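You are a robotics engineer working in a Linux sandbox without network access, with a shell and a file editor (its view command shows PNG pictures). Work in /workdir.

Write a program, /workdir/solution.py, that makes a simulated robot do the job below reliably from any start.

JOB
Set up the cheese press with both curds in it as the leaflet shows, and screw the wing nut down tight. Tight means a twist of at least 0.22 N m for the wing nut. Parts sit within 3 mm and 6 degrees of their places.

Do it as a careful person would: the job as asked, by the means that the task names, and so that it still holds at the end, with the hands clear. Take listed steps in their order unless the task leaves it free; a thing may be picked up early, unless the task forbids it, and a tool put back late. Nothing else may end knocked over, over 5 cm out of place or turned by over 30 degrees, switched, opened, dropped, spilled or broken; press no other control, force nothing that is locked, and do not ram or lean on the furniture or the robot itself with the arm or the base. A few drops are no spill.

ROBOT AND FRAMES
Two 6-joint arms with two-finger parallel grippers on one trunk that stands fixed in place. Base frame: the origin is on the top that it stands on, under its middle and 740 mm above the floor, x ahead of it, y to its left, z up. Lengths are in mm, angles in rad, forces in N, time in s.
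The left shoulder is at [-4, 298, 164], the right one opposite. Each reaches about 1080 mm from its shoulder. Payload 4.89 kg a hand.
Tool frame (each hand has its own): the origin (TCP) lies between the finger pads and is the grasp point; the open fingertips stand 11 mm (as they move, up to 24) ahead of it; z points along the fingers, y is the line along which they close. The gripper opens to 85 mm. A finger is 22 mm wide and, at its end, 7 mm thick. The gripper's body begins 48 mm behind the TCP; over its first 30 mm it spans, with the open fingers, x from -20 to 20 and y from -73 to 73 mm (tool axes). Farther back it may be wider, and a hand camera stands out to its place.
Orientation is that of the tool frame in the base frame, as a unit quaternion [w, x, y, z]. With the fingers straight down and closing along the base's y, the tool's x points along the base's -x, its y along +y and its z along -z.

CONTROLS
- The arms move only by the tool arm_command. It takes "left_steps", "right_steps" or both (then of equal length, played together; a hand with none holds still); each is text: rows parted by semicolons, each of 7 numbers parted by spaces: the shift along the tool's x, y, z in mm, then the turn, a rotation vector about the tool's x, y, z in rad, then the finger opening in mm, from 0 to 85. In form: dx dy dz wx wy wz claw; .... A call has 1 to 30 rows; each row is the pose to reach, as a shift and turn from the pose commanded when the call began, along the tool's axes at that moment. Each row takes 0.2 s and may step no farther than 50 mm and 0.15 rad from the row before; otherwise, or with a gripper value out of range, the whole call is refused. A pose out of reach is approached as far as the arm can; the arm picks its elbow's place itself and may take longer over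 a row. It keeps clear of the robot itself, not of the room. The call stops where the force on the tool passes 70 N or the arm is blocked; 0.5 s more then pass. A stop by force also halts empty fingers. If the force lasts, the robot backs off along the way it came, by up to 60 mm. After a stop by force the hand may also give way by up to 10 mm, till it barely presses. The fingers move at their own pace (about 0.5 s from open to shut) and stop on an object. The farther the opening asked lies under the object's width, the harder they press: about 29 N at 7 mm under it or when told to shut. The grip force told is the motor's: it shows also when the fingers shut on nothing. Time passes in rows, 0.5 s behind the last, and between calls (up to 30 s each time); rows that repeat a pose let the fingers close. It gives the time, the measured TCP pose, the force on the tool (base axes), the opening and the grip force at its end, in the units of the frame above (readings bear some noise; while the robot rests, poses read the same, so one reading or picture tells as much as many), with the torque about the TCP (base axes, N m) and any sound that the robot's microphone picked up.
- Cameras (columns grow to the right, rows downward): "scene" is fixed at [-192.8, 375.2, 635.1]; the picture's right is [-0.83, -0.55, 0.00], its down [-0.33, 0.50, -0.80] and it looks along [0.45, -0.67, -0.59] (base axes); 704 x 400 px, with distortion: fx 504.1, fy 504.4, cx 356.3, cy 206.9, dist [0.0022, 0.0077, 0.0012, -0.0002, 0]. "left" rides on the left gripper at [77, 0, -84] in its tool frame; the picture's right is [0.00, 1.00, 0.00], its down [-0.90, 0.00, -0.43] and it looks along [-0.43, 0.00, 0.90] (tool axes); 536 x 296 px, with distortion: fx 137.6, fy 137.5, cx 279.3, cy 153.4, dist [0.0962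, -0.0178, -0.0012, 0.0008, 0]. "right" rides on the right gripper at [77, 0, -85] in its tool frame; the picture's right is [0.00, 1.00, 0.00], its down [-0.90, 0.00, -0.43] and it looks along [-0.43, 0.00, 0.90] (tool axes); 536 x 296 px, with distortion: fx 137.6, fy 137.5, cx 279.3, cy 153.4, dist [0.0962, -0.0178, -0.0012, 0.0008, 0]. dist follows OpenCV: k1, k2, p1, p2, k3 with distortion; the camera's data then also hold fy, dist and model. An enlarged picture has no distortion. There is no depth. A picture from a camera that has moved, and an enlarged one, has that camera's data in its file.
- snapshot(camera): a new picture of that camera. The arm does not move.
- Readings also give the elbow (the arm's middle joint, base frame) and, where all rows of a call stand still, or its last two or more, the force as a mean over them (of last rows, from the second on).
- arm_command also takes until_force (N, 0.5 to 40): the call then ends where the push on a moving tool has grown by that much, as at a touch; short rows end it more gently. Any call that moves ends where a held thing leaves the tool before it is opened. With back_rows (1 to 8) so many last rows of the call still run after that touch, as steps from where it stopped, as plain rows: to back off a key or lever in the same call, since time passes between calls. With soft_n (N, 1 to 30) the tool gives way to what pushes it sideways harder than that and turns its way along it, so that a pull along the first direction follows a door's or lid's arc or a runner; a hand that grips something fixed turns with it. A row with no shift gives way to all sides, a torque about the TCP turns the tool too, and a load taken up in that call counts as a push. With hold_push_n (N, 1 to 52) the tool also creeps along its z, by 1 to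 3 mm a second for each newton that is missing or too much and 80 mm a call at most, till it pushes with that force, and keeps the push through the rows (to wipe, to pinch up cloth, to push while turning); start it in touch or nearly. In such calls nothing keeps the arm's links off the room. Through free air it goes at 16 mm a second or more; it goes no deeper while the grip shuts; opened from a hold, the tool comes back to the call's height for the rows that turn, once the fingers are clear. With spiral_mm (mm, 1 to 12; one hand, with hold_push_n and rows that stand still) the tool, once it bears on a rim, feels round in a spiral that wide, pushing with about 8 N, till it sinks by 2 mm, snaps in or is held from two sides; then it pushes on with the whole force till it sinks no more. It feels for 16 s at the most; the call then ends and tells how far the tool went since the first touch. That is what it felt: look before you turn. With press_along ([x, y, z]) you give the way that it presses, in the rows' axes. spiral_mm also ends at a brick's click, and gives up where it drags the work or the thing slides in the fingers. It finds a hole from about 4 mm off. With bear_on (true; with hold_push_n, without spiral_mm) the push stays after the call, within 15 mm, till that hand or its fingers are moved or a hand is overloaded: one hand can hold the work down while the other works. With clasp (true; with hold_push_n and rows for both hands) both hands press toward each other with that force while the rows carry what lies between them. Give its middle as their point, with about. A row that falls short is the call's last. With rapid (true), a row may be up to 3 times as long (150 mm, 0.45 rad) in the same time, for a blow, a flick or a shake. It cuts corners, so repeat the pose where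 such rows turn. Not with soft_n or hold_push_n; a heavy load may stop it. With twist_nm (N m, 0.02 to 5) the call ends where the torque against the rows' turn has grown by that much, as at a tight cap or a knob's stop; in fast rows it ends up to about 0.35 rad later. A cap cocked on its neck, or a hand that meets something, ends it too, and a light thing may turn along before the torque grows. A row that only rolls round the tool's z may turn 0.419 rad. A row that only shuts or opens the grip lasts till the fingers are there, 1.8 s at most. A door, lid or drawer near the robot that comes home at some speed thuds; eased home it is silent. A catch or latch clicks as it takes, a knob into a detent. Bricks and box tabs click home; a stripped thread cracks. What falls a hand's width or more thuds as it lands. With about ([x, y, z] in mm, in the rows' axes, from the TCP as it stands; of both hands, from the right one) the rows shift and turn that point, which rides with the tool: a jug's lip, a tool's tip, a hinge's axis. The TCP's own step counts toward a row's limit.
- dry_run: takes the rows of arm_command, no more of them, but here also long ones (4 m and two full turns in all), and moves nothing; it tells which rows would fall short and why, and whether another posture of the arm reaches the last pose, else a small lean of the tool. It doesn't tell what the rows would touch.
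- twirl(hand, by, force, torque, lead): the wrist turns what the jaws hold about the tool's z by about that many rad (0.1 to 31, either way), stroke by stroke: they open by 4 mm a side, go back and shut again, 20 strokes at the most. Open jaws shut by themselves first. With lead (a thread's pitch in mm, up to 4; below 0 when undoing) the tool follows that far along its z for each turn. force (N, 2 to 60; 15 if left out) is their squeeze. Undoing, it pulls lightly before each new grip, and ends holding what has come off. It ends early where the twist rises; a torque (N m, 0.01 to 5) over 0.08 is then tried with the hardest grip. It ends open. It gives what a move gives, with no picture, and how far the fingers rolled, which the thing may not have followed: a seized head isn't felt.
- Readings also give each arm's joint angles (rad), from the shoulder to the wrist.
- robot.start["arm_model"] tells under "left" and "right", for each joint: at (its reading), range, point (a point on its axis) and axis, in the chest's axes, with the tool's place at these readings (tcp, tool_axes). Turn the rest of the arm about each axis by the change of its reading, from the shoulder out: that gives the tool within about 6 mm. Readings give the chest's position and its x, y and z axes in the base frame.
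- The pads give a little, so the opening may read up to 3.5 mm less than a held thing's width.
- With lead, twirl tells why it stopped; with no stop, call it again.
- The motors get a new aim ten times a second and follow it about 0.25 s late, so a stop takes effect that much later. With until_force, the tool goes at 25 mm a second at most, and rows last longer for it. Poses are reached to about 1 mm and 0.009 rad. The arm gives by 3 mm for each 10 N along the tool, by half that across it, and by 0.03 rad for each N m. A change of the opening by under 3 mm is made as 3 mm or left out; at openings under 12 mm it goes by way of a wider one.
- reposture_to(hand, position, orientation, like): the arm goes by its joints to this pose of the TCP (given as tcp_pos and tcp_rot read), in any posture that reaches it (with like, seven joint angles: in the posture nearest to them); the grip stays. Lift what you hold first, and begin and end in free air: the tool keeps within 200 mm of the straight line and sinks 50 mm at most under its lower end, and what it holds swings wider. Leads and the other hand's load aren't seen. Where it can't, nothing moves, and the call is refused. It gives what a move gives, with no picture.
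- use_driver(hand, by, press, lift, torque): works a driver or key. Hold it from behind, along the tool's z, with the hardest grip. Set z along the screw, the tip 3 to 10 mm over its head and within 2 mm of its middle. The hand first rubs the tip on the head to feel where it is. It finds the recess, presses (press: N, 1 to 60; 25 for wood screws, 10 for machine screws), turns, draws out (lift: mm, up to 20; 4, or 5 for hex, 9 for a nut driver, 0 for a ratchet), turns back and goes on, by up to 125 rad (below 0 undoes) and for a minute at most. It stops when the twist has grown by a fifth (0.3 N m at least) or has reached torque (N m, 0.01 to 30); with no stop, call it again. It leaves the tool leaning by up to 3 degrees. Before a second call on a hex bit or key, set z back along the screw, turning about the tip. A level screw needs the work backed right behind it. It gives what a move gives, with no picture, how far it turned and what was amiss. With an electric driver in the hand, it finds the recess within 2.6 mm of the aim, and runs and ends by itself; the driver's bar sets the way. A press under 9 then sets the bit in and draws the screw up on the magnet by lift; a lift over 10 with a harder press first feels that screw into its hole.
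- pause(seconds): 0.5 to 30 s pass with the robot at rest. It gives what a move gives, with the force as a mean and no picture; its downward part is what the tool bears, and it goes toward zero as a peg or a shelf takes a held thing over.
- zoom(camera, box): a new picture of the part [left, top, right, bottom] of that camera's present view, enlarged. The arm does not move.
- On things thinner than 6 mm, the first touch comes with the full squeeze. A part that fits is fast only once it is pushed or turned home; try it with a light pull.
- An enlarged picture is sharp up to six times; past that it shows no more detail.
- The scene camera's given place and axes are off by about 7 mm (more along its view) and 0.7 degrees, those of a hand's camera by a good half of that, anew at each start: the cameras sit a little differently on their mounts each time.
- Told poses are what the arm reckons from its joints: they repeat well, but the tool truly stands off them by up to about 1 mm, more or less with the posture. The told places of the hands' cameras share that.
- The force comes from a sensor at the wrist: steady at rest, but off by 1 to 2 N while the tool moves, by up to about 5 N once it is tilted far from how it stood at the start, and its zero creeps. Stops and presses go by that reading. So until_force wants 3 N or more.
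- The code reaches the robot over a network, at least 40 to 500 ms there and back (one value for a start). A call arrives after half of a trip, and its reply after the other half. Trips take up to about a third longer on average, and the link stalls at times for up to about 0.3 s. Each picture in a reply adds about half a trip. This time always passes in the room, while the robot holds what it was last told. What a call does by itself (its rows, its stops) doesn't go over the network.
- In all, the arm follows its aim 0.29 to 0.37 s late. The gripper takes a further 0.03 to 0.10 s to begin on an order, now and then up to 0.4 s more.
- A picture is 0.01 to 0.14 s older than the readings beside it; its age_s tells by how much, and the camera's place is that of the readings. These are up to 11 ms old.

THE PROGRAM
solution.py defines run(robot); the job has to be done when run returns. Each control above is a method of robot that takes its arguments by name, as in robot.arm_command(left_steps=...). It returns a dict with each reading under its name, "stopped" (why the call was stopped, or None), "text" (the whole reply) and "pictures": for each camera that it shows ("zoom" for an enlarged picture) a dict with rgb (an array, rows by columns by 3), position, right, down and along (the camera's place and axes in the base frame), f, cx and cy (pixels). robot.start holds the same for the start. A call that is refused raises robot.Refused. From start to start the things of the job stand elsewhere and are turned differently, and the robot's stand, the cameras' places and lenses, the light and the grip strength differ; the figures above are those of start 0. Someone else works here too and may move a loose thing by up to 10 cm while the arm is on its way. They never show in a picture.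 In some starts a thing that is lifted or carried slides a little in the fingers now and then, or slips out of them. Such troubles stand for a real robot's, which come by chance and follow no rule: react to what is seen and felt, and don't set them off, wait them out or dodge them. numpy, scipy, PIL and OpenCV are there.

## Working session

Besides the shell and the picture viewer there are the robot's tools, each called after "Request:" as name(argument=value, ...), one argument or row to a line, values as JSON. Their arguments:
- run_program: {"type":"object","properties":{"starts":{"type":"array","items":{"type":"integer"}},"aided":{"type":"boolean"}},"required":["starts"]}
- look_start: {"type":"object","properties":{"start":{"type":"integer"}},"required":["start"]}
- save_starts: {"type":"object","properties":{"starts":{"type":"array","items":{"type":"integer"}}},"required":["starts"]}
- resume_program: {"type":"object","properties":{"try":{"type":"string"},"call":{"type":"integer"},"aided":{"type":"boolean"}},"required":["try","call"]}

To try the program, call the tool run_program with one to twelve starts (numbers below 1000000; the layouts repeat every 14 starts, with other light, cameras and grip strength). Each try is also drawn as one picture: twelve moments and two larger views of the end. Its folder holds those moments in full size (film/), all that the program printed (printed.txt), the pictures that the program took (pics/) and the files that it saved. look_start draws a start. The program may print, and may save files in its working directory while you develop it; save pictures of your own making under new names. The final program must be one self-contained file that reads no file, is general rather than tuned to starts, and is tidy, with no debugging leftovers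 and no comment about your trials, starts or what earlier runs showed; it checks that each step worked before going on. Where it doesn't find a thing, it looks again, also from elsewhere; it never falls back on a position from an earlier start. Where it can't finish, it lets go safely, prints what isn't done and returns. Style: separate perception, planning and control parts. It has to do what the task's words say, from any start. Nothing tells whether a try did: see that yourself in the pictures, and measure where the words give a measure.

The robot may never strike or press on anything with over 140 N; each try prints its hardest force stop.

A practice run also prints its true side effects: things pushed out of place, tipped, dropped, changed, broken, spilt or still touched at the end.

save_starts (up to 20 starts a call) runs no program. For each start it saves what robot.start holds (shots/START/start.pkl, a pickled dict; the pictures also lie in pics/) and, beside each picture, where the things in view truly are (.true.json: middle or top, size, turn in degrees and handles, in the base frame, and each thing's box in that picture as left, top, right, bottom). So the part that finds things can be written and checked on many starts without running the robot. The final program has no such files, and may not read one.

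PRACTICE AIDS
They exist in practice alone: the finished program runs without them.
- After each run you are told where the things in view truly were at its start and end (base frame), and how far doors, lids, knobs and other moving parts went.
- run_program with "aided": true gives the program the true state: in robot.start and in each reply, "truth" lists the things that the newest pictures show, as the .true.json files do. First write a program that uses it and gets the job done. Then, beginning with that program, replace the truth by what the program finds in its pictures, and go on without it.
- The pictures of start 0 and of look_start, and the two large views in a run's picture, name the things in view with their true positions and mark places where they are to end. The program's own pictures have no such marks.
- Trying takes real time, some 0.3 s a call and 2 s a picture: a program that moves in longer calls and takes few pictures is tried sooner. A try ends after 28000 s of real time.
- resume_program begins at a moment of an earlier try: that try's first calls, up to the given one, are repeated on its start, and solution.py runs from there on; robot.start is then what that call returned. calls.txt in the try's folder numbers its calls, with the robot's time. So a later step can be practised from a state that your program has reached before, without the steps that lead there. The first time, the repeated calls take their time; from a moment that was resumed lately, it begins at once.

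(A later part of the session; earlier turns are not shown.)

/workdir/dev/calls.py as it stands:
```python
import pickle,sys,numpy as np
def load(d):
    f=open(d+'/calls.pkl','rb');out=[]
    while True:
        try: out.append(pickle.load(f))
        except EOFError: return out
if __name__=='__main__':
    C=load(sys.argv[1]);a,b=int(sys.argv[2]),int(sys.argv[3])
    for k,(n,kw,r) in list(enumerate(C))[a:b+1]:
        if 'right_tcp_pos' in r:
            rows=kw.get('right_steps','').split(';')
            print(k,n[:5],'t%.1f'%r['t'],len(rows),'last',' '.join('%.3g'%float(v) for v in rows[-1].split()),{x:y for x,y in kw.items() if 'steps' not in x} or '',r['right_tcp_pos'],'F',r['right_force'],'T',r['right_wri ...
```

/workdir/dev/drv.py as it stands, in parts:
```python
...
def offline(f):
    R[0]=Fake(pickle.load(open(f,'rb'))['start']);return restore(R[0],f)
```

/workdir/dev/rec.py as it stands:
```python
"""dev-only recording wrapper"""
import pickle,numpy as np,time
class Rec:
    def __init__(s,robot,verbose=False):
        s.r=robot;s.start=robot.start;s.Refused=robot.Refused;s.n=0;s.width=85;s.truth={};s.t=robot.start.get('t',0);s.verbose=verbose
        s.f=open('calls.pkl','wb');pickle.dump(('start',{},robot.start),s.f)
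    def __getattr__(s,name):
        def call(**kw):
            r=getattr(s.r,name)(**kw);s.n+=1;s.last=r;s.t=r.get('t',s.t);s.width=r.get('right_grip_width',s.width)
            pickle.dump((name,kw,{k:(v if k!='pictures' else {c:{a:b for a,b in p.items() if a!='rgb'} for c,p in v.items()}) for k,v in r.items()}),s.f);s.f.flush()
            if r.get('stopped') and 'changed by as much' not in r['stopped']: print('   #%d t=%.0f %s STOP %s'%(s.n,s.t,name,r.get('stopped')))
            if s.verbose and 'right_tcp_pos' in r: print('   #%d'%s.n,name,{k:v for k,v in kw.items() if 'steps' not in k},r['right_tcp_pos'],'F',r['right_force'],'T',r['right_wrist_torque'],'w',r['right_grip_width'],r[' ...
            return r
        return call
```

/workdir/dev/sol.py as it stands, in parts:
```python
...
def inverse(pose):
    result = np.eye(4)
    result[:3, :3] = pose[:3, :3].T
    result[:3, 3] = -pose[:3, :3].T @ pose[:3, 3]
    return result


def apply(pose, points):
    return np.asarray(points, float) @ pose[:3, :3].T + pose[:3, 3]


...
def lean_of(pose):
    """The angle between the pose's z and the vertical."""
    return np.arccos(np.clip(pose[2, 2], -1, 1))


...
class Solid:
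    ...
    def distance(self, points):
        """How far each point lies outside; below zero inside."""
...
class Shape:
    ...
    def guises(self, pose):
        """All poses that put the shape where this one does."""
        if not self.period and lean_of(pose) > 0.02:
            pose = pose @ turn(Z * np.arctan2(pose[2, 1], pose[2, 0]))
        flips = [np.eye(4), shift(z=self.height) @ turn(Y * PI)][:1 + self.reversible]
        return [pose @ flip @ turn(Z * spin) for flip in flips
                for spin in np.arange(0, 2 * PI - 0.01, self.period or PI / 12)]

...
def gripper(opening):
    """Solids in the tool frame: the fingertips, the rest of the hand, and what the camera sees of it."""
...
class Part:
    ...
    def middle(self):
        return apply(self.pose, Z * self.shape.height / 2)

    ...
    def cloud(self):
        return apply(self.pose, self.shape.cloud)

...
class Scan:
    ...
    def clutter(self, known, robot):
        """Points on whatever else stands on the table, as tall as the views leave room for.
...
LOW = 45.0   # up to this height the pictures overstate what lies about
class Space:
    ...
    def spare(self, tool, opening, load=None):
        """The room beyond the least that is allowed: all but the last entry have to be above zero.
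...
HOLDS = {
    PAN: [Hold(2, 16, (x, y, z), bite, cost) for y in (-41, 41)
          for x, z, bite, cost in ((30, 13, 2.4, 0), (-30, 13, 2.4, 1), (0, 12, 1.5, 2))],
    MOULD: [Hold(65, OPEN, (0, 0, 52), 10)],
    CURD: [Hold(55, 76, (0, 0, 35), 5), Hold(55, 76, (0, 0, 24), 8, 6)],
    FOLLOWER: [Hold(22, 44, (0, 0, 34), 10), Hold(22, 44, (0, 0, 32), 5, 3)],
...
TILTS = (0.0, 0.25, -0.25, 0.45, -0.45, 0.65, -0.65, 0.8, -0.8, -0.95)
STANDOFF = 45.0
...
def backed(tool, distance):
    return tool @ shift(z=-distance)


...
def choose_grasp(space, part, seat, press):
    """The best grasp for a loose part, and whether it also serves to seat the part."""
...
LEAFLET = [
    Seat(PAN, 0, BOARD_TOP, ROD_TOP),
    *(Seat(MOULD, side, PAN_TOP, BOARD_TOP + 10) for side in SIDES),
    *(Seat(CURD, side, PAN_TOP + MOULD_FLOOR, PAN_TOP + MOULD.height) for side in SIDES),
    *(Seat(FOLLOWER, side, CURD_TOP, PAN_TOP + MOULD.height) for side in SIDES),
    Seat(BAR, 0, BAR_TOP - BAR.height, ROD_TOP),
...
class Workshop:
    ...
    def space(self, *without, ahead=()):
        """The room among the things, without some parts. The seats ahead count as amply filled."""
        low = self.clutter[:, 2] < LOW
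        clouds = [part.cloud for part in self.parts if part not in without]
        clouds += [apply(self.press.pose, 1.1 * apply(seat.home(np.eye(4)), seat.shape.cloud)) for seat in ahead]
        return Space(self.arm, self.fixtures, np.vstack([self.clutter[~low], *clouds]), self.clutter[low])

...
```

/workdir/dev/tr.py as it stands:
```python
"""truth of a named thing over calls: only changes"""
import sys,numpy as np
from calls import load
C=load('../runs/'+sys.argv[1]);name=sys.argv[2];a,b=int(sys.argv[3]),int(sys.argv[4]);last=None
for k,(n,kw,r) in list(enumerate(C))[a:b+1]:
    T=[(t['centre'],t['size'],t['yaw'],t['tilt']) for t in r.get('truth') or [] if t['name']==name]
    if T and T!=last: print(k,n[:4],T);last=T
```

```bash
cd /workdir/dev; python3 calls.py ../runs/028_start68 136 188 | cut -c1-180 | awk 'NR<7||NR>18'; python3 tr.py 028_start68 curd 136 188 | cut -c1-150 | tail -8; echo; python3 calls.py ../runs/028_start61 122 132 | cut -c1-180;  python3 calls.py ../runs/028_start61 155 163 | cut -c1-180; python3 calls.py ../runs/028_start61 196 201 | cut -c1-180; echo; python3 calls.py ../runs/028_start60 262 277 | cut -c1-180
```

```text
137 arm_c t341.5 6 last 70.3 -74.8 -0.0524 2e-05 -0 -0.0001 76  [463.1, -0.2, 102.6] F [0.1, 0.6, 0.0] T [-0.08, 0.03, 0.0] w 77.3 0.1 
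139 arm_c t343.8 4 last 0.803 -0.343 10.2 2e-05 -0 -0.0001 76  [461.9, -0.8, 92.7] F [-0.4, 0.3, 0.5] T [-0.06, -0.02, 0.02] w 77.3 0.1 
140 arm_c t346.7 10 last 0.0634 0.108 35 2e-05 -0 -0.0001 76 {'until_force': 4.0} [462.2, -0.6, 57.4] F [-0.2, 0.5, 0.2] T [-0.08, 0.0, -0.01] w 77.3 0.0 
141 arm_c t348.6 2 last 0 0 0 0 0 0 49.7  [462.3, -0.4, 57.4] F [-0.5, 0.1, 0.0] T [-0.03, -0.05, -0.03] w 50.8 0.4 stopped in row 2 (
142 arm_c t350.1 3 last 0.717 0.141 -0.263 0.002 -0 -0.002 49.7  [461.4, -0.2, 57.1] F [0.3, -0.7, 0.1] T [0.07, 0.01, -0.01] w 50.8 0.4 
143 arm_c t351.7 2 last 0 0 0 0 0 0 76  [461.4, -0.2, 57.1] F [-0.1, -0.1, -0.2] T [0.02, 0.01, -0.01] w 76.6 0.0 
165 arm_c t394.4 8 last -111 -163 0.0857 -0.00012 0.00021 0.524 76  [381.1, -63.1, 379.7] F [-0.2, 1.0, -0.5] T [-0.17, 0.0, -0.01] w 76.6 0.0 
167 arm_c t397.6 9 last 157 -145 -0.0739 -0.00012 0.00018 -0.175 76  [172.8, -110.2, 379.8] F [-0.3, 0.6, 0.9] T [-0.1, -0.04, -0.01] w 76.6 0.1 
169 arm_c t400.8 8 last -165 -44.1 -0.0503 0.00013 -6e-05 0.524 76  [312.4, -207.6, 379.8] F [-0.9, 0.0, 0.1] T [-0.02, -0.1, -0.02] w 76.6 0.0 
171 arm_c t403.8 8 last -165 -44.2 -0.0225 9e-05 0.0001 0.524 76  [385.2, -362.4, 380.2] F [-0.6, 0.1, 0.8] T [-0.02, -0.07, 0.0] w 76.6 0.0 
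173 arm_c t407.2 10 last 41.8 148 0.0496 9e-05 -0.00016 -0.873 76  [523.9, -295.3, 380.4] F [-0.6, -0.5, 0.0] T [0.05, -0.06, -0.02] w 76.6 0.1 
175 arm_c t439.9 19 last 178 325 277 0.00012 -0.00012 -0.524 76  [531.0, 75.2, 102.9] F [-0.6, 0.1, 0.8] T [-0.04, -0.06, -0.02] w 76.6 0.0 
177 arm_c t442.7 6 last 69.9 -75.1 -0.0595 0.00022 -0 -0.00022 76  [460.8, -0.6, 103.2] F [-0.5, 0.3, -0.3] T [-0.02, -0.02, 0.01] w 76.6 0.1 
179 arm_c t445.0 4 last 0.422 0.405 10.9 -0 -0 -0.00021 76  [460.7, -0.6, 92.6] F [-0.1, -0.1, 0.6] T [0.01, 0.0, 0.02] w 76.6 0.1 
180 arm_c t448.0 10 last -0.0472 0.174 35.1 -0.0001 -0 -0.0002 76 {'until_force': 4.0} [460.8, 0.2, 57.4] F [-0.5, 0.2, 0.0] T [-0.07, -0.06, 0.02] w 76.6 0.0 
181 arm_c t449.6 2 last 0 0 0 0 0 0 49.7  [460.8, 0.1, 57.5] F [-0.3, 0.1, 2.3] T [-0.02, -0.02, 0.01] w 50.0 1.2 
183 arm_c t452.1 5 last 0 0 -16 0 0 0 49.7  [460.5, 0.2, 73.4] F [-0.2, -0.2, -1.8] T [0.03, 0.0, 0.0] w 50.0 1.4 
185 arm_c t457.2 12 last 122 -37.2 -81 0.00061 -0.00121 -1.04 49.7  [338.4, -36.8, 154.2] F [-0.3, -0.4, -1.2] T [0.05, -0.02, 0.0] w 50.0 1.0 
187 arm_c t460.9 11 last 35 -150 0.117 0 5e-05 -3e-05 49.7  [450.2, -142.8, 154.1] F [-0.6, -0.2, -0.7] T [0.02, -0.08, -0.01] w 50.0 0.5 
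188 arm_c t463.3 7 last -0.0179 -0.027 -25 0 0 0 49.7  [450.5, -143.0, 179.1] F [-0.5, -0.1, -1.9] T [0.02, -0.07, -0.01] w 50.0 0.6 
136 zoom [([462.0, 0.0, 29.0], [55.0, 55.0, 42.0], -179.0, 0), ([141.0, 136.0, 21.0], [55.0, 55.0, 42.0], 74.0, 0)]
141 arm_ [([462.0, 0.0, 29.0], [55.0, 55.0, 42.0], -178.0, 0), ([141.0, 136.0, 21.0], [55.0, 55.0, 42.0], 74.0, 0)]
142 arm_ [([461.0, 0.0, 29.0], [55.0, 55.0, 42.0], -178.0, 0), ([141.0, 136.0, 21.0], [55.0, 55.0, 42.0], 74.0, 0)]
183 arm_ [([461.0, 0.0, 45.0], [55.0, 55.0, 42.0], -178.0, 0), ([141.0, 136.0, 21.0], [55.0, 55.0, 42.0], 74.0, 0)]
185 arm_ [([339.0, -37.0, 126.0], [55.0, 55.0, 42.0], -118.0, 0), ([141.0, 136.0, 21.0], [55.0, 55.0, 42.0], 74.0, 0)]
187 arm_ [([451.0, -143.0, 125.0], [55.0, 55.0, 42.0], -118.0, 0), ([141.0, 136.0, 21.0], [55.0, 55.0, 42.0], 74.0, 0)]
188 arm_ [([451.0, -143.0, 151.0], [55.0, 55.0, 42.0], -118.0, 0), ([141.0, 136.0, 21.0], [55.0, 55.0, 42.0], 74.0, 0)]

122 arm_c t283.3 6 last 70.1 75 0.206 0 6e-05 -2e-05 76  [365.8, 8.7, 104.5] F [1.1, 0.2, 0.9] T [0.0, 0.15, 0.0] w 77.2 0.1 
124 arm_c t285.4 4 last 0.485 -0.187 11.1 0 6e-05 -2e-05 76  [365.2, 7.7, 93.3] F [0.0, 0.8, 0.3] T [-0.1, -0.01, 0.02] w 77.2 0.1 
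125 arm_c t288.2 10 last -0.107 -0.0231 35.1 0 6e-05 -2e-05 76 {'until_force': 4.0} [365.7, 8.3, 57.9] F [0.7, -0.1, 1.3] T [0.03, 0.09, 0.02] w 77.2 0.0 
126 arm_c t290.0 2 last 0 0 0 0 0 0 49.7  [365.8, 8.3, 57.6] F [0.8, 0.6, 1.2] T [-0.04, 0.09, 0.0] w 51.1 3.6 stopped in row 2 (
127 arm_c t291.2 3 last 0.302 -0.115 -0.0698 -0.0023 0.00554 -0.00136 49.7  [365.8, 8.3, 57.8] F [0.7, 1.4, 1.9] T [-0.14, 0.1, 0.0] w 49.9 4.4 stopped in row 3 (
128 arm_c t292.1 3 last 0.302 -0.115 0.133 -0.00293 -0.00338 -0.00136 49.7  [365.7, 8.2, 57.8] F [0.1, 0.7, 1.1] T [-0.05, -0.02, 0.0] w 52.8 0.2 stopped in row 2 (
129 arm_c t293.4 4 last 0.16 -0.115 0.132 -0.00293 -0.00338 -0.00136 49.7  [365.7, 8.3, 58.0] F [0.2, 0.4, 1.2] T [-0.05, 0.01, 0.0] w 52.4 0.4 stopped in row 4 (
130 arm_c t295.3 5 last 0.23 -0.185 0.333 -0.00293 -0.00338 -0.00136 49.7  [365.7, 8.3, 58.2] F [0.4, 0.7, 2.2] T [-0.09, 0.02, 0.0] w 49.9 2.5 
132 arm_c t297.6 5 last 0 0 -16 0 0 0 49.7  [365.7, 8.3, 73.6] F [0.1, 0.4, -0.2] T [-0.04, 0.03, -0.01] w 49.9 2.1 
156 arm_c t340.1 4 last 0.579 0.242 10.5 -0.00029 -0.00022 0.00033 76  [444.4, 110.4, 84.8] F [0.1, 0.7, 1.2] T [-0.1, 0.03, 0.01] w 76.0 0.1 
157 arm_c t343.0 10 last -0.155 0.00504 35 -0.00026 -0.0002 0.0003 76 {'until_force': 4.0} [444.5, 111.9, 49.4] F [0.1, -0.6, 1.6] T [0.09, 0.02, 0.0] w 76.0 0.1 
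158 arm_c t344.4 2 last 0 0 0 0 0 0 49.7  [444.5, 111.9, 49.8] F [0.5, 0.1, 3.0] T [-0.02, 0.08, 0.0] w 50.9 1.1 
160 arm_c t346.7 5 last 0 0 -16 0 0 0 49.7  [444.4, 111.5, 65.7] F [1.1, -0.1, 0.4] T [0.02, 0.16, -0.01] w 50.4 1.1 
162 arm_c t350.5 30 last 447 -9.86 -87.9 0.00099 0.00509 2.54 49.7  [447.2, 101.7, 216.1] F [-0.1, 0.7, 0.6] T [-0.11, -0.01, 0.0] w 49.6 0.0 stopped in row 6 (
163 arm_c t352.8 7 last -0.0297 0.0403 -25 0 0 0 49.7  [446.9, 102.1, 240.8] F [0.5, 0.7, 0.9] T [-0.09, 0.07, -0.01] w 49.6 0.0 
197 arm_c t441.2 4 last -0.00385 -0.178 10.5 -4e-05 0.0001 -8e-05 76  [436.7, 86.7, 84.7] F [1.0, 0.9, 2.1] T [-0.12, 0.13, 0.01] w 76.3 0.0 
198 arm_c t444.0 10 last 0.00162 0.0531 35 -4e-05 0.0001 -7e-05 76 {'until_force': 4.0} [436.5, 86.7, 49.7] F [0.2, 0.4, 1.1] T [-0.05, 0.03, 0.01] w 76.3 0.0 
199 arm_c t445.5 2 last 0 0 0 0 0 0 49.7  [436.5, 86.6, 49.6] F [0.2, 0.3, 1.3] T [-0.04, 0.04, 0.0] w 49.6 0.2 
200 arm_c t446.9 2 last 0 0 0 0 0 0 76  [436.4, 86.6, 49.6] F [0.5, 0.5, 1.2] T [-0.07, 0.07, 0.01] w 76.3 0.0 
201 arm_c t448.7 5 last 0 0 -45 0 0 0 76  [436.4, 86.6, 94.5] F [0.2, 0.1, 0.5] T [0.0, 0.03, -0.02] w 76.3 0.1 

263 arm_c t588.7 17 last -168 -46.6 47.3 -0.00054 0.00346 0.593 76  [543.6, -134.2, 95.4] F [0.4, -0.2, 0.5] T [0.01, 0.07, 0.03] w 75.9 0.0 
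265 arm_c t591.0 6 last 70.1 75.1 0.0694 7e-05 -1e-05 0 76  [445.2, -104.1, 95.3] F [0.6, 0.0, -0.1] T [-0.02, 0.11, 0.02] w 75.9 0.1 
267 arm_c t592.9 4 last -0.0201 -0.271 11.4 7e-05 -1e-05 0 76  [445.2, -104.1, 83.9] F [0.1, -0.5, 0.2] T [0.06, 0.03, 0.01] w 75.9 0.0 
268 arm_c t595.7 10 last 0.0213 -0.0565 35 6e-05 -1e-05 0 76 {'until_force': 4.0} [445.2, -104.1, 48.7] F [-0.3, 0.1, 0.0] T [-0.02, -0.01, 0.03] w 75.9 0.1 
269 arm_c t597.8 2 last 0 0 0 0 0 0 49.7  [445.4, -104.0, 48.5] F [0.0, 0.3, 0.0] T [-0.07, 0.06, 0.01] w 50.7 1.3 stopped in row 2 (
270 arm_c t599.2 3 last 0.332 -0.255 -0.271 0.00631 -0.00038 0.00224 49.7  [445.4, -103.9, 48.6] F [0.4, 0.2, 0.8] T [-0.03, 0.07, 0.01] w 50.4 1.3 
272 arm_c t601.3 5 last 0 0 -16 0 0 0 49.7  [445.1, -103.9, 64.1] F [-0.5, 0.1, -1.6] T [-0.03, -0.05, -0.01] w 50.4 0.9 
274 arm_c t608.0 21 last 122 -327 -89 0.00732 -0.00109 1.5 49.7  [502.7, -449.0, 153.8] F [-0.1, 0.2, -0.8] T [-0.04, 0.02, 0.0] w 50.4 0.8 
276 arm_c t611.4 11 last 35 -150 0.431 -0.00105 -0.00124 -9e-05 49.7  [359.4, -503.5, 153.4] F [-0.2, -0.1, -0.4] T [-0.01, 0.01, 0.02] w 50.4 0.4 
277 arm_c t613.6 7 last -0.187 -0.0978 -25 0 0 0 49.7  [359.3, -503.5, 179.1] F [-0.4, 0.4, -1.2] T [-0.08, -0.05, -0.01] w 50.4 1.0 
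```

```bash
cd /workdir/dev; cat > cq.py <<'E'
import sys,re,numpy as np,glob
from calls import load
for d in sorted(glob.glob('../runs/028_*')+glob.glob('../runs/026_*')):
    log=open(d+'/log.txt').read().splitlines();C=load(d)
    q=[(int(re.match(r'\[#(\d+)',l)[1]),l.split()[-2]) for l in log if 'load curd' in l]
    print(d[-11:],' '.join('%s(%.1f/%.1f)'%(v,C[k-1][2].get('right_grip_width',0),C[k-1][2].get('right_grip_force',0)) for k,v in q))
E
python3 cq.py; cat ../src/s1b_scan.py
```

```text
026_start42 0.78(50.4/1.7) 0.79(50.4/1.2) 0.72(50.4/2.0) 0.80(50.4/1.8) 0.80(50.4/1.7) 0.68(50.4/1.1)
026_start45 0.80(50.4/2.4) 0.78(50.1/1.8) 0.69(50.1/1.3) 0.76(50.1/1.5) 0.75(50.1/1.2) 0.74(50.1/1.4)
026_start46 0.78(50.0/1.8) 0.79(50.0/2.8) 0.65(49.6/2.3) 0.75(50.3/1.3) 0.75(50.3/1.8) 0.66(50.3/1.9)
026_start47 0.75(50.4/2.6) 0.74(50.4/1.6) 0.69(50.4/1.8) 0.70(50.4/1.7) 0.72(50.4/1.4) 0.66(50.4/1.8)
026_start48 0.70(50.5/1.8) 0.64(50.0/1.5) 0.63(50.0/1.1) 0.72(50.5/2.1) 0.74(50.5/1.8) 0.72(50.5/1.3)
026_start49 0.77(49.9/1.9) 0.78(49.9/1.5) 0.70(49.9/1.7) 0.76(50.4/2.0) 0.76(50.4/2.3) 0.72(50.4/1.9)
026_start50 0.79(50.4/1.9) 0.81(50.4/2.2) 0.71(50.4/2.0) 0.78(50.1/2.0) 0.79(50.1/2.3) 0.76(50.1/2.0)
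026_start52 0.76(50.4/2.6) 0.74(50.1/1.2) 0.65(50.1/1.5) 0.76(50.4/1.7) 0.72(50.4/1.4) 0.67(50.4/2.0)
026_start53 0.76(49.5/1.8) 0.73(49.5/1.5) 0.66(49.5/2.2) 0.74(49.9/2.1) 0.73(49.9/1.6) 0.71(49.9/2.0)
026_start54 0.77(50.3/2.4) 0.78(50.0/1.7) 0.70(50.0/1.2) 0.73(50.7/2.4) 0.71(50.0/2.1) 0.74(50.3/2.3) 0.70(50.0/2.3) 0.72(50.0/1.8)
026_start55 0.80(50.5/2.1) 0.78(50.2/1.4) 0.74(50.2/1.6) 0.82(50.5/3.1) 0.78(50.2/1.7) 0.70(50.2/2.1)
026_start57 0.74(50.4/1.9) 0.75(50.4/1.8) 0.72(50.4/2.0) 0.75(49.6/3.2) 0.76(49.6/2.1) 0.72(49.6/2.7)
028_start58 0.81(50.4/2.5) 0.77(50.0/2.2) 0.70(50.0/2.4) 0.76(50.8/1.7) 0.73(50.4/0.7) 0.62(50.4/1.6)
028_start59 0.76(50.6/1.8) 0.76(50.6/2.0) 0.66(50.6/1.7) 0.77(50.6/1.6) 0.76(50.6/1.7) 0.69(50.6/1.4)
028_start60 0.73(50.1/2.0) 0.74(50.1/1.6) 0.62(50.1/1.6) 0.72(50.4/1.3) 0.73(50.4/0.9)
028_start61 0.76(49.9/2.5) 0.78(49.9/2.1) 0.72(49.9/1.7) 0.76(50.9/1.1) 0.75(50.4/1.1) 0.78(50.4/1.5) 0.77(50.4/2.2) 0.72(50.4/2.1)
028_start62 0.73(50.8/1.8) 0.69(50.3/1.4) 0.64(50.3/1.4) 0.75(50.3/2.2) 0.76(50.3/1.1) 0.72(50.3/1.6)
028_start63 
028_start64 0.76(50.4/2.1) 0.75(50.1/1.6) 0.66(50.1/1.9) 0.72(49.2/2.6) 0.73(49.2/3.1) 0.71(49.2/2.3)
028_start65 0.74(50.4/1.7) 0.74(50.4/1.8) 0.70(50.4/1.8) 0.70(50.4/1.5) 0.71(50.4/1.5) 0.68(50.4/0.9)
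028_start66 0.74(50.4/1.3) 0.76(50.4/1.4) 0.63(50.4/1.6) 0.63(50.4/2.2) 0.65(50.4/1.4) 0.58(50.4/2.1)
028_start67 0.72(50.8/1.3) 0.69(50.5/1.3) 0.66(50.8/1.3) 0.74(50.5/2.3) 0.68(49.9/1.4) 0.62(49.9/0.7)
028_start68 0.78(50.0/1.2) 0.77(50.0/1.4)
028_start70 0.78(50.0/2.3) 0.79(50.0/1.8) 0.70(50.0/1.8) 0.80(50.4/2.1) 0.80(50.4/2.1) 0.65(50.4/1.5)


# Colours as View.tints has them, less the table's: redness, blueness and brightness; then the leeway in hue.
COLOURS = {PRESS: (0.49, -0.38, -0.15, 0.13), PAN: (0.19, 0.09, -0.05, 0.16), MOULD: (0.20, 0.09, 0.25, 0.10),
           CURD: (0.23, 0.04, 0.65, 0.13), FOLLOWER: (0.40, -0.21, 0.05, 0.12), BAR: (0.46, -0.40, -0.55, 0.18),
           SPRING: (0.87, 0.00, -0.60, 0.30), WASHER: (0.30, 0.03, -0.05, 0.14), NUT: (0.35, -0.62, -0.60, 0.33),
           SLATE: (0.14, 0.19, 0.05, 0.08), PEG_BLOCK: (0.30, -0.12, -0.05, 0.10)}
PEG_TOP = 20.0   # where the washer waits
TIPPED = {MOULD: Y * PI / 2, CURD: Y * PI / 2, SPRING: Y * PI / 2, NUT: X * PI / 2, FOLLOWER: Y * 2.046}   # the turns
CELL = 2.5
FOUND = 0.32   # the least agreement with the pictures at which a part counts as seen
ZENITH = np.array([0.1, 0.1, 1e5])


def table_colour(views):
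    tints = np.vstack([view.tints[::4, ::4].reshape(-1, 3) for view in views])
    colour = np.median(tints[(tints[:, 0] < -0.07) & (tints[:, 1] < 0.02)], axis=0)
    return np.median(tints[length(tints[:, :2] - colour[:2]) < 0.12], axis=0)


def is_table(tints):
    """Whether colours, less the table's, show the bare table."""
    return length(tints[..., :2]) < 0.125 - 0.04 * tints[..., 2].clip(-1.5, 0)


def likeness(shape, tints):
    *colour, leeway = COLOURS[shape]
    return np.exp(-0.5 * length((tints - np.float32(colour)) / np.float32([leeway, leeway, 0.7])) ** 2)


def face(shape, pose, eye):
    """Points on the side of a part that the eye sees, a little inside its outline."""
    points = shape.cloud[::len(shape.cloud) // 400 + 1]
    local_eye = apply(inverse(pose), eye)
    points = points[~shape.solid.hides(points, local_eye, -0.3)]
    depth = shape.solid.distance(points - 1.5 * unit(local_eye - points))
    return apply(pose, points[depth <= np.median(depth) + 0.1])


def surface_tints(part, views, table, screens=()):
    tints = [np.zeros((0, 3))]
    for view in views:
        points = face(part.shape, part.pose, view.eye)
        tints.append(view.tints[view.sample(points[view.sees(points, screens)])[0]] - table)
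    return np.vstack(tints)


def on_table(shape):
    """The slack of a part that stands on the table."""
    return [5, 5, 0.4, 0, 0, 0.05 if shape.period else 0]


def stances(shape):
    """The ways in which a loose part may rest."""
    poses = [np.eye(4), shift(z=PEG_TOP)] if shape is WASHER else [np.eye(4)]
    for side in (1, -1)[:2 - shape.reversible] if shape in TIPPED else ():
        tipped = turn(side * TIPPED[shape])
        cloud = apply(tipped, shape.cloud)
        poses.append(shift(*-cloud.mean(axis=0)[:2], -cloud[:, 2].min()) @ tipped)
    return poses


class Scan:
    """The table as a set of views shows it, on a grid of cells."""

    def __init__(self, views, table):
        self.views, self.table = views, table
        x, y = np.meshgrid(np.arange(-120, 740, CELL), np.arange(-800, 340, CELL))
        self.cells = np.dstack([x, y, 0 * x])
        self.levels = {}
        self.bare = ndimage.binary_opening(self.shows_table(self.cells) > 0, np.ones((3, 3)))
        patches, _ = ndimage.label(self.bare)
        main = patches == np.bincount(patches[self.bare], minlength=2).argmax()
        self.top = self.region(cv2.boxPoints(cv2.minAreaRect(self.cells[main][:, :2].astype(np.float32))))

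    def region(self, points, grow=0.0):
        """The cells under the hull of the points."""
        mask = np.zeros(self.cells.shape[:2], np.uint8)
        corners = np.rint((points[:, :2] - self.cells[0, 0, :2]) / CELL).astype(np.int32)
        cv2.fillConvexPoly(mask, cv2.convexHull(corners), 1)
        return ndimage.distance_transform_edt(1 - mask) * CELL <= grow if mask.any() else mask > 0

    def shows_table(self, points):
        """How many views see the bare table through each point."""
        count = 0
        for view in self.views:
            index, seen = view.sample(points)
            count += seen & ndimage.binary_erosion(is_table(view.tints - self.table), np.ones((3, 3)))[index]
        return count

    def level(self, z):
        """For each cell at that height: the edge that the views agree on, with its angle doubled, and the colour."""
        if z not in self.levels:
            edges, tints, count = 0, 0, 0
            for view in self.views:
                pixels = view.project(self.cells + Z * z).astype(np.float32)
                seen, tint, dx, dy = (cv2.remap(image, pixels, None, cv2.INTER_NEAREST)
                                      for image in (view.open, view.tints, *view.slopes))
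                by_y, by_x = np.gradient(pixels, axis=(0, 1))
                along = by_x + 1j * by_y
                doubled = ((dx * along[..., :1] + dy * along[..., 1:]) ** 2).sum(axis=2)
                clear = np.maximum(np.sqrt((dx * dx + dy * dy).sum(axis=2)) - 1.5 * view.grain, 0)
                edges += seen * doubled / (abs(doubled) + 1e-12) * clear / (clear + 0.02)
                tints += seen[..., None] * (tint - self.table)
                count += seen.astype(np.float32)
            self.levels[z] = edges / (count + 1), tints / np.maximum(count, 1)[..., None]
        return self.levels[z]

    @staticmethod
    def gather(layer, points, weights):
        """For each cell, the weighted mean of layer(z) over the points, taken as offsets from the cell."""
        steps = np.rint(points[:, :2] / CELL).astype(int)
        reach, heights = abs(steps).max(), 8 * np.rint(points[:, 2] / 8).astype(int)
        total = 0
        for z in np.unique(heights):
            kernel = np.zeros((2 * reach + 1,) * 2, np.float32)
            np.add.at(kernel, tuple((steps[heights == z] + reach).T[::-1]), weights[heights == z])
            total += cv2.filter2D(np.ascontiguousarray(layer(z)), -1, kernel, borderType=cv2.BORDER_CONSTANT)
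        return total / len(points)

    def guesses(self, shape, stance, allowed, count):
        """The poses in that stance whose outline and colour from above match best, with their scores."""
        colour = functools.lru_cache(maxsize=None)(lambda z: likeness(shape, self.level(z)[1]))
        yaws = np.arange(0, PI if lean_of(stance) else shape.period or 0.01, np.clip(9 / shape.radius, 0.1, 0.4))
        eye = apply(inverse(stance), ZENITH)
        points, tangents = shape.outline(eye)
        points, tangents = apply(stance, points), tangents @ stance[:3, :3].T
        level = (points[:, 2] > 3) & (points[:, 2] < 70) & (abs(tangents[:, 2]) < 0.8)
        top = face(shape, stance, ZENITH)
        top = top[top[:, 2] < 70]
        low, high = top.min(axis=0) - 9, top.max(axis=0) + 9
        border = np.vstack([side for side, _ in rectangle(*(high - low)[:2] / 2, np.median(top[:, 2]))])
        patch = np.vstack([top, border + (low + high) * [0.5, 0.5, 0]])
        contrast = np.r_[np.full(len(top), 1 / len(top)), np.full(len(border), -1 / len(border))] * len(patch)
        scores = []
        for yaw in yaws:
            doubled = -np.exp(2j * (np.arctan2(tangents[level, 1], tangents[level, 0]) + yaw))
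            outline = apply(turn(Z * yaw), points[level])
            scores.append(self.gather(lambda z: self.level(z)[0].real, outline, doubled.real)
                          + self.gather(lambda z: self.level(z)[0].imag, outline, doubled.imag)
                          + 0.6 * self.gather(colour, apply(turn(Z * yaw), patch), contrast))
        best, turned = np.max(scores, axis=0) * allowed, np.argmax(scores, axis=0)
        found = []
        for _ in range(count):
            cell = np.unravel_index(best.argmax(), best.shape)
            found.append((best[cell], placed(self.cells[cell], yaws[turned[cell]]) @ stance))
            best[length(self.cells - self.cells[cell]) < min(shape.radius, 30)] = 0
        return found

    def calibrate(self):
        """Correct the camera's mount roughly, from the parts that are found even without that."""
        parts = [Part(shape, pose) for shape, count in ((PRESS, 1), (PAN, 1), (MOULD, 2))
                 for _, pose in self.guesses(shape, np.eye(4), self.top, count)]
        calibrate(self.views[0].mount, [(part, self.views, on_table(part.shape)) for part in parts])

    def verify(self, shape, pose, screens, askew=False):
        """Fit a guess to the views. Returns how well outline and colour agree, and the part."""
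        screens = [(solid, place) for solid, place in screens if flat_gap(place, pose) < 170]
        spin = min(3 / shape.radius, 0.2) if shape.period or lean_of(pose) > 0.5 else 0
        rise = 0.5 if shape in (PRESS, SLATE, PEG_BLOCK) else 4
        fitted, quality = fit(shape, pose, self.views, [2.5, 2.5, rise, 0, 0, spin], screens=screens)
        if askew or shape is CURD or (shape is NUT and lean_of(pose) > 0.5):
            tilt = min(4 / shape.radius, 0.12)
            leaning, better = fit(shape, fitted, self.views, [2.5, 2.5, 3, tilt, tilt, 3 * spin], screens=screens)
            if better > quality + 0.04:
                fitted, quality = leaning, better
        part = Part(shape, fitted)
        tints = surface_tints(part, self.views, self.table, screens)
        if not len(tints) or part.cloud[:, 2].min() < -6:
            return 0.0, part
        return quality * np.sqrt(np.median(likeness(shape, tints))), part

    def find_press(self, before=None, riders=()):
        """The press's pose, or None. riders are the parts that were on it when it stood at the pose before."""
        poses = [pose for _, pose in self.guesses(PRESS, np.eye(4), self.top, 3)]
        if before is not None:
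            poses = [before, *(placed(pose[:3, 3], yaw_of(before) + wrapped(yaw_of(pose) - yaw_of(before), PI))
                               for pose in poses)]
        fits = [self.verify(PRESS, pose, [(part.shape.solid, pose @ inverse(before) @ part.pose) for part in riders])
                for pose in poses]
        log("find", "press", fits)
        merit, press = max(fits, key=lambda entry: entry[0])
        return press.pose if merit > FOUND else None

    def find(self, shape, count, known, hints=()):
        """Up to count parts of that shape, apart from the known ones. hints are further poses to try."""
        allowed, screens = self.top.copy(), [part.screen for part in known]
        for part in known:
            if part.shape not in (SLATE, PEG_BLOCK):
                allowed &= ~self.region(part.cloud, 5)
        guesses = [guess for stance in stances(shape) for guess in self.guesses(shape, stance, allowed, count + 2)]
        least = 0.6 * max(score for score, _ in guesses)
        fits = [self.verify(shape, pose, screens) for score, pose in guesses if score > least]
        fits += [self.verify(shape, pose, screens, askew=True) for pose in hints]
        log("find", shape.name, fits)
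        found = []
        for merit, part in sorted(fits, key=lambda entry: -entry[0]):
            if merit > FOUND and all(length(part.middle - other.middle) > 1.6 * shape.radius for other in found):
                found.append(part)
        return found[:count]

    def clutter(self, known, robot):
        """Points on whatever else stands on the table, as tall as the views leave room for.

        robot is the capsules that stand on the table.
        """
        suspect = self.top & ~self.bare
        for part in known:
            suspect &= ~self.region(part.cloud, 7)
        points = self.cells[suspect]
        screens = [part.screen for part in known]
        seen = sum(view.sample(points)[1] & ~hidden(points, view.eye, screens, 4.0) for view in self.views)
        suspect[suspect] = (seen > 0) & (capsule_distance(points + 10 * Z, robot) > 25)
        suspect = ndimage.binary_dilation(ndimage.binary_opening(suspect, np.ones((4, 4))))[::3, ::3]
        columns = self.cells[::3, ::3][suspect][:, None] + np.arange(4, 290, 8.0)[:, None] * Z
        filled = np.logical_and.accumulate(self.shows_table(columns) == 0, axis=1)
        heights = np.zeros(suspect.shape, int)
        heights[suspect] = filled.sum(axis=1)
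        buried = ndimage.minimum_filter(heights, 3)[suspect] - 1
        return columns[filled & (np.arange(filled.shape[1]) >= buried[:, None])]
```

```bash
cd /workdir/dev; cat > why.py <<'E'
"""why can't the next part be taken?"""
from drv import *
np.set_printoptions(precision=1,suppress=True,linewidth=200)
w=offline(sys.argv[1]);seat=[s for s in LEAFLET if s not in w.built][0]
print([(p.shape.name,p.middle.round().tolist(),round(np.degrees(lean_of(p.pose)))) for p in w.loose+w.props])
for p in [p for p in w.loose if p.shape is seat.shape]:
  sp=w.space(p);print(p.pose.round(2),choose_grasp(sp,p,seat,w.press.pose))
  for hold in HOLDS[p.shape][:3]:
    for tilt in TILTS:
        grip=hold.tool(tilt);own=apply(inverse(grip),p.shape.cloud)
        o=min(solid.distance(own).min() for solid in gripper(round(hold.opening)));R_=[]
        for pose in p.shape.guises(p.pose):
            tool=pose@grip
            if abs(tool[2,1])<.25 and tool[2,2]<-.3:
                s=np.minimum(sp.spare(tool,hold.opening),sp.spare(backed(tool,STANDOFF),hold.opening));R_.append((s[:-1].min(),tool[2,:3],s,sp.spare(tool,hold.width)[[0,2]]))
        if R_: print(hold.point,tilt,'own %.1f'%o,*max(R_,key=lambda r:r[0])[1:])
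im=np.full((1140,860,3),255,np.uint8);px=lambda q:(int(q[0]+120),int(340-q[1]))
for q in w.clutter[np.argsort(w.clutter[:,2])]: cv2.circle(im,px(q),3,(200,200,200) if q[2]<LOW else (0,int(255-q[2]*.8),255),-1)
for p in w.parts:
    for q in p.cloud[::3]: cv2.circle(im,px(q),1,(200,0,0),-1)
cv2.circle(im,px(w.arm.foot),75,(0,0,0));cv2.imwrite('a.png',im[100:1000])
E
ls ../runs/028_start59/state* ../runs/028_start63/state* | tr '\n' ' '; python3 why.py ../runs/028_start63/state_111_trouble.pkl; python3 why.py ../runs/028_start59/state_348_trouble.pkl | head -24
```

```text
../runs/028_start59/state_031_stock.pkl ../runs/028_start59/state_043_mount.pkl ../runs/028_start59/state_070_built.pkl ../runs/028_start59/state_096_built.pkl ../runs/028_start59/state_120_built.pkl ../runs/028_start59/state_149_built.pkl ../runs/028_start59/state_178_built.pkl ../runs/028_start59/state_203_built.pkl ../runs/028_start59/state_232_built.pkl ../runs/028_start59/state_259_built.pkl ../runs/028_start59/state_285_built.pkl ../runs/028_start59/state_310_built.pkl ../runs/028_start59/state_319_trouble.pkl ../runs/028_start59/state_348_stock.pkl ../runs/028_start59/state_348_trouble.pkl ../runs/028_start59/state_376_stock.pkl ../runs/028_start59/state_376_trouble.pkl ../runs/028_start59/state_404_stock.pkl ../runs/028_start59/state_404_trouble.pkl ../runs/028_start59/state_432_stock.pkl ../runs/028_start59/state_432_trouble.pkl ../runs/028_start59/state_460_stock.pkl ../runs/028_start59/state_460_trouble.pkl ../runs/028_start63/state_031_stock.pkl ../runs/028_start63/state_043_mount.pkl ../runs/028_start63/state_070_built.pkl ../runs/028_start63/state_081_trouble.pkl ../runs/028_start63/state_111_stock.pkl ../runs/028_start63/state_111_trouble.pkl ../runs/028_start63/state_139_stock.pkl ../runs/028_start63/state_139_trouble.pkl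 ../runs/028_start63/state_167_stock.pkl ../runs/028_start63/state_167_trouble.pkl ../runs/028_start63/state_195_stock.pkl ../runs/028_start63/state_195_trouble.pkl ../runs/028_start63/state_223_stock.pkl ../runs/028_start63/state_223_trouble.pkl [('cheese mould', [82.0, -272.0, 31.0], 0), ('cheese mould', [196.0, -48.0, 33.0], 90), ('curd', [451.0, 22.0, 22.0], 0), ('curd', [266.0, -121.0, 22.0], 0), ('follower', [259.0, -441.0, 27.0], 0), ('follower', [162.0, -490.0, 27.0], 0), ('crossbar', [374.0, -556.0, 7.0], 0), ('spring', [459.0, -181.0, 15.0], 0), ('washer', [388.0, -463.0, 22.0], 0), ('wing nut', [235.0, -559.0, 10.0], 0), ('slate', [398.0, -106.0, 4.0], 0), ('peg block', [364.0, -471.0, 4.0], 0)]
[[   1.     0.     0.    82.1]
 [   0.     1.     0.  -271.5]
 [   0.     0.     1.    -0. ]
 [   0.     0.     0.     1. ]] (Grasp(hold=Hold(width=65, opening=85.0, point=(0, 0, 52), bite=10, cost=0.0, heading=0.0), part=array([[  -0. ,    1. ,    0. ,   82.1],
       [  -1. ,   -0. ,    0. , -271.5],
       [   0. ,    0. ,    1. ,   -0. ],
       [   0. ,    0. ,    0. ,    1. ]]), tool=array([[-0.9,  0. ,  0.4, -3.4],
       [ 0. ,  1. ,  0. ,  0. ],
       [-0.4,  0. , -0.9, 59. ],
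       [ 0. ,  0. ,  0. ,  1. ]]), cost=np.float64(1.7690548765451313)), True)
(0, 0, 52) 0.0 own 10.0 [-0.  0. -1.] [-100. -100. -100. -100. -100. -100. -100. -100.] [-100. -100.]
(0, 0, 52) 0.25 own 10.0 [-0.2  0.  -1. ] [ 29.2  25.5  46.   87.  -19.4 106.7  30.   30. ] [29.2 39.2]
(0, 0, 52) -0.25 own 10.0 [ 0.2  0.  -1. ] [ 29.2  25.5  46.   87.  -25.6 132.   30.   30. ] [29.2 39.2]
(0, 0, 52) 0.45 own 10.0 [-0.4  0.  -0.9] [29.2 25.5 44.4 87.  14.7 75.3 30.  30. ] [29.2 38.1]
(0, 0, 52) -0.45 own 10.0 [ 0.4  0.  -0.9] [29.2 25.5 44.4 87.   2.9 71.6 30.  30. ] [29.2 38.1]
(0, 0, 52) 0.65 own 10.0 [-0.6  0.  -0.8] [29.2 25.5 43.1 87.  27.4 94.4 30.  30. ] [29.2 37.6]
(0, 0, 52) -0.65 own 10.0 [ 0.6  0.  -0.8] [29.2 25.5 43.1 87.  20.3 20.1 30.  30. ] [29.2 37.6]
(0, 0, 52) 0.8 own 10.0 [-0.7  0.  -0.7] [29.2 25.5 33.3 75.3 45.8 90.5 30.  30. ] [29.2 33.3]
(0, 0, 52) -0.8 own 10.0 [ 0.7  0.  -0.7] [29.2 25.5 42.4 75.3 28.9 61.3 30.  30. ] [29.2 37.5]
(0, 0, 52) -0.95 own 10.0 [ 0.8  0.  -0.6] [29.2 25.5 41.8 55.5 26.9 95.8 30.  30. ] [29.2 37.7]
[[  0.   -0.3  -0.9 225.2]
 [  0.    0.9  -0.3 -37.4]
 [  1.    0.    0.   33.1]
 [  0.    0.    0.    1. ]] (None, False)
(0, 0, 52) 0.45 own 10.0 [ 0.9 -0.  -0.4] [ 29.2  25.5  11.  -32.7  55.6 -22.3  30.   30. ] [29.2 11. ]
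(0, 0, 52) -0.45 own 10.0 [-0.9  0.  -0.4] [ 29.2  25.5 -27.7 -32.7  55.6 -22.3  30.   30. ] [ 29.2 -27.7]
(0, 0, 52) 0.65 own 10.0 [ 0.8 -0.  -0.6] [ 29.2  25.5  23.   22.8  40.1 -23.2  30.   30. ] [29.2 18.8]
(0, 0, 52) -0.65 own 10.0 [-0.8  0.  -0.6] [ 29.2  25.5  -1.8  22.8  40.1 -23.2  30.   30. ] [29.2 -1.8]
(0, 0, 52) 0.8 own 10.0 [ 0.7 -0.  -0.7] [ 29.2  25.5  23.6  59.3  40.2 -23.4  30.   30. ] [29.2 18.6]
(0, 0, 52) -0.8 own 10.0 [-0.7  0.  -0.7] [ 29.2  25.5  18.4  59.3  40.2 -23.4  30.   30. ] [29.2 18.4]
(0, 0, 52) -0.95 own 10.0 [-0.6  0.  -0.8] [ 29.2  25.5  24.4  76.6  49.9 -24.5  30.   30. ] [29.2 18.7]
[('wing nut', [477.0, -320.0, 11.0], 0), ('slate', [394.0, 13.0, 4.0], 0), ('peg block', [438.0, -372.0, 4.0], 0)]
[[   1.    -0.     0.   476.6]
 [   0.     1.     0.  -320.2]
 [   0.     0.     1.     0.2]
 [   0.     0.     0.     1. ]] (None, False)
(0, 0, 6) 0.0 own 9.2 [-0.  0. -1.] [ -4.2  14.1   3.6  50.7 152.  177.4  30.   28.8] [-1.2  2.2]
(0, 0, 6) 0.25 own 9.2 [-0.2  0.  -1. ] [ -4.2  22.1   1.3  57.1  97.  178.5  30.   28.9] [-1.  -0.1]
(0, 0, 6) -0.25 own 9.2 [ 0.2  0.  -1. ] [ -4.2   7.4   1.3  57.1  97.  178.5  30.   28.9] [-1.  -0.1]
(0, 0, 6) 0.45 own 9.2 [-0.4  0.  -0.9] [ -4.2  17.9  -0.4  27.7  44.4 179.8  30.   29.2] [-0.8 -1.6]
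(0, 0, 6) -0.45 own 9.2 [ 0.4  0.  -0.9] [ -4.2  18.4  -0.4  27.7  44.4 179.8  30.   29.2] [-0.8 -1.6]
(0, 0, 6) 0.65 own 9.2 [-0.6  0.  -0.8] [-100. -100. -100. -100. -100. -100. -100. -100.] [-0.5 -2.9]
(0, 0, 6) -0.65 own 9.2 [ 0.6  0.  -0.8] [ -4.2 -33.8  -1.8 -50.7 247.4 175.9  30.   -0.3] [-2.  -2.9]
(0, 0, 6) 0.8 own 9.2 [-0.7  0.  -0.7] [-100. -100. -100. -100. -100. -100. -100. -100.] [-0.4 -3.6]
(0, 0, 6) -0.8 own 9.2 [ 0.7  0.  -0.7] [ -4.2 -24.5  -2.7 -47.3 255.9 175.7  30.   -7.5] [-2.  -3.6]
(0, 0, 6) -0.95 own 9.2 [ 0.8  0.  -0.6] [ -4.2 -16.7  -3.4 -50.1 259.4 175.6  30.  -10. ] [-2.  -4.2]
(0, 0, 9) 0.0 own 9.2 [-0.  0. -1.] [ -1.5  14.1   7.9  52.1 153.  177.4  30.   28.8] [3.1 6.5]
(0, 0, 9) 0.25 own 9.2 [-0.2  0.  -1. ] [ -2.7  22.3   5.5  59.6  97.7 178.5  30.   29. ] [1.9 4.2]
(0, 0, 9) -0.25 own 9.2 [ 0.2  0.  -1. ] [ -2.7   8.3   5.5  59.6  97.7 178.5  30.   29. ] [1.9 4.2]
(0, 0, 9) 0.45 own 9.2 [-0.4  0.  -0.9] [ -3.4  20.9   3.8  29.6  45.4 179.8  30.   29.7] [0.9 2.6]
(0, 0, 9) -0.45 own 9.2 [ 0.4  0.  -0.9] [ -3.4  22.6   3.8  29.6  45.4 179.8  30.   29.7] [0.9 2.6]
(0, 0, 9) 0.65 own 9.2 [-0.6  0.  -0.8] [-100. -100. -100. -100. -100. -100. -100. -100.] [0.3 1.2]
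(0, 0, 9) -0.65 own 9.2 [ 0.6  0.  -0.8] [ -3.6 -33.7   2.2 -49.  247.9 175.9  30.    1.5] [0.1 1.2]
(0, 0, 9) 0.8 own 9.2 [-0.7  0.  -0.7] [-100. -100. -100. -100. -100. -100. -100. -100.] [-0.2  0.3]
(0, 0, 9) -0.8 own 9.2 [ 0.7  0.  -0.7] [ -3.6 -24.5   1.2 -49.4 256.2 175.7  30.   -4.9] [-0.5  0.3]
```

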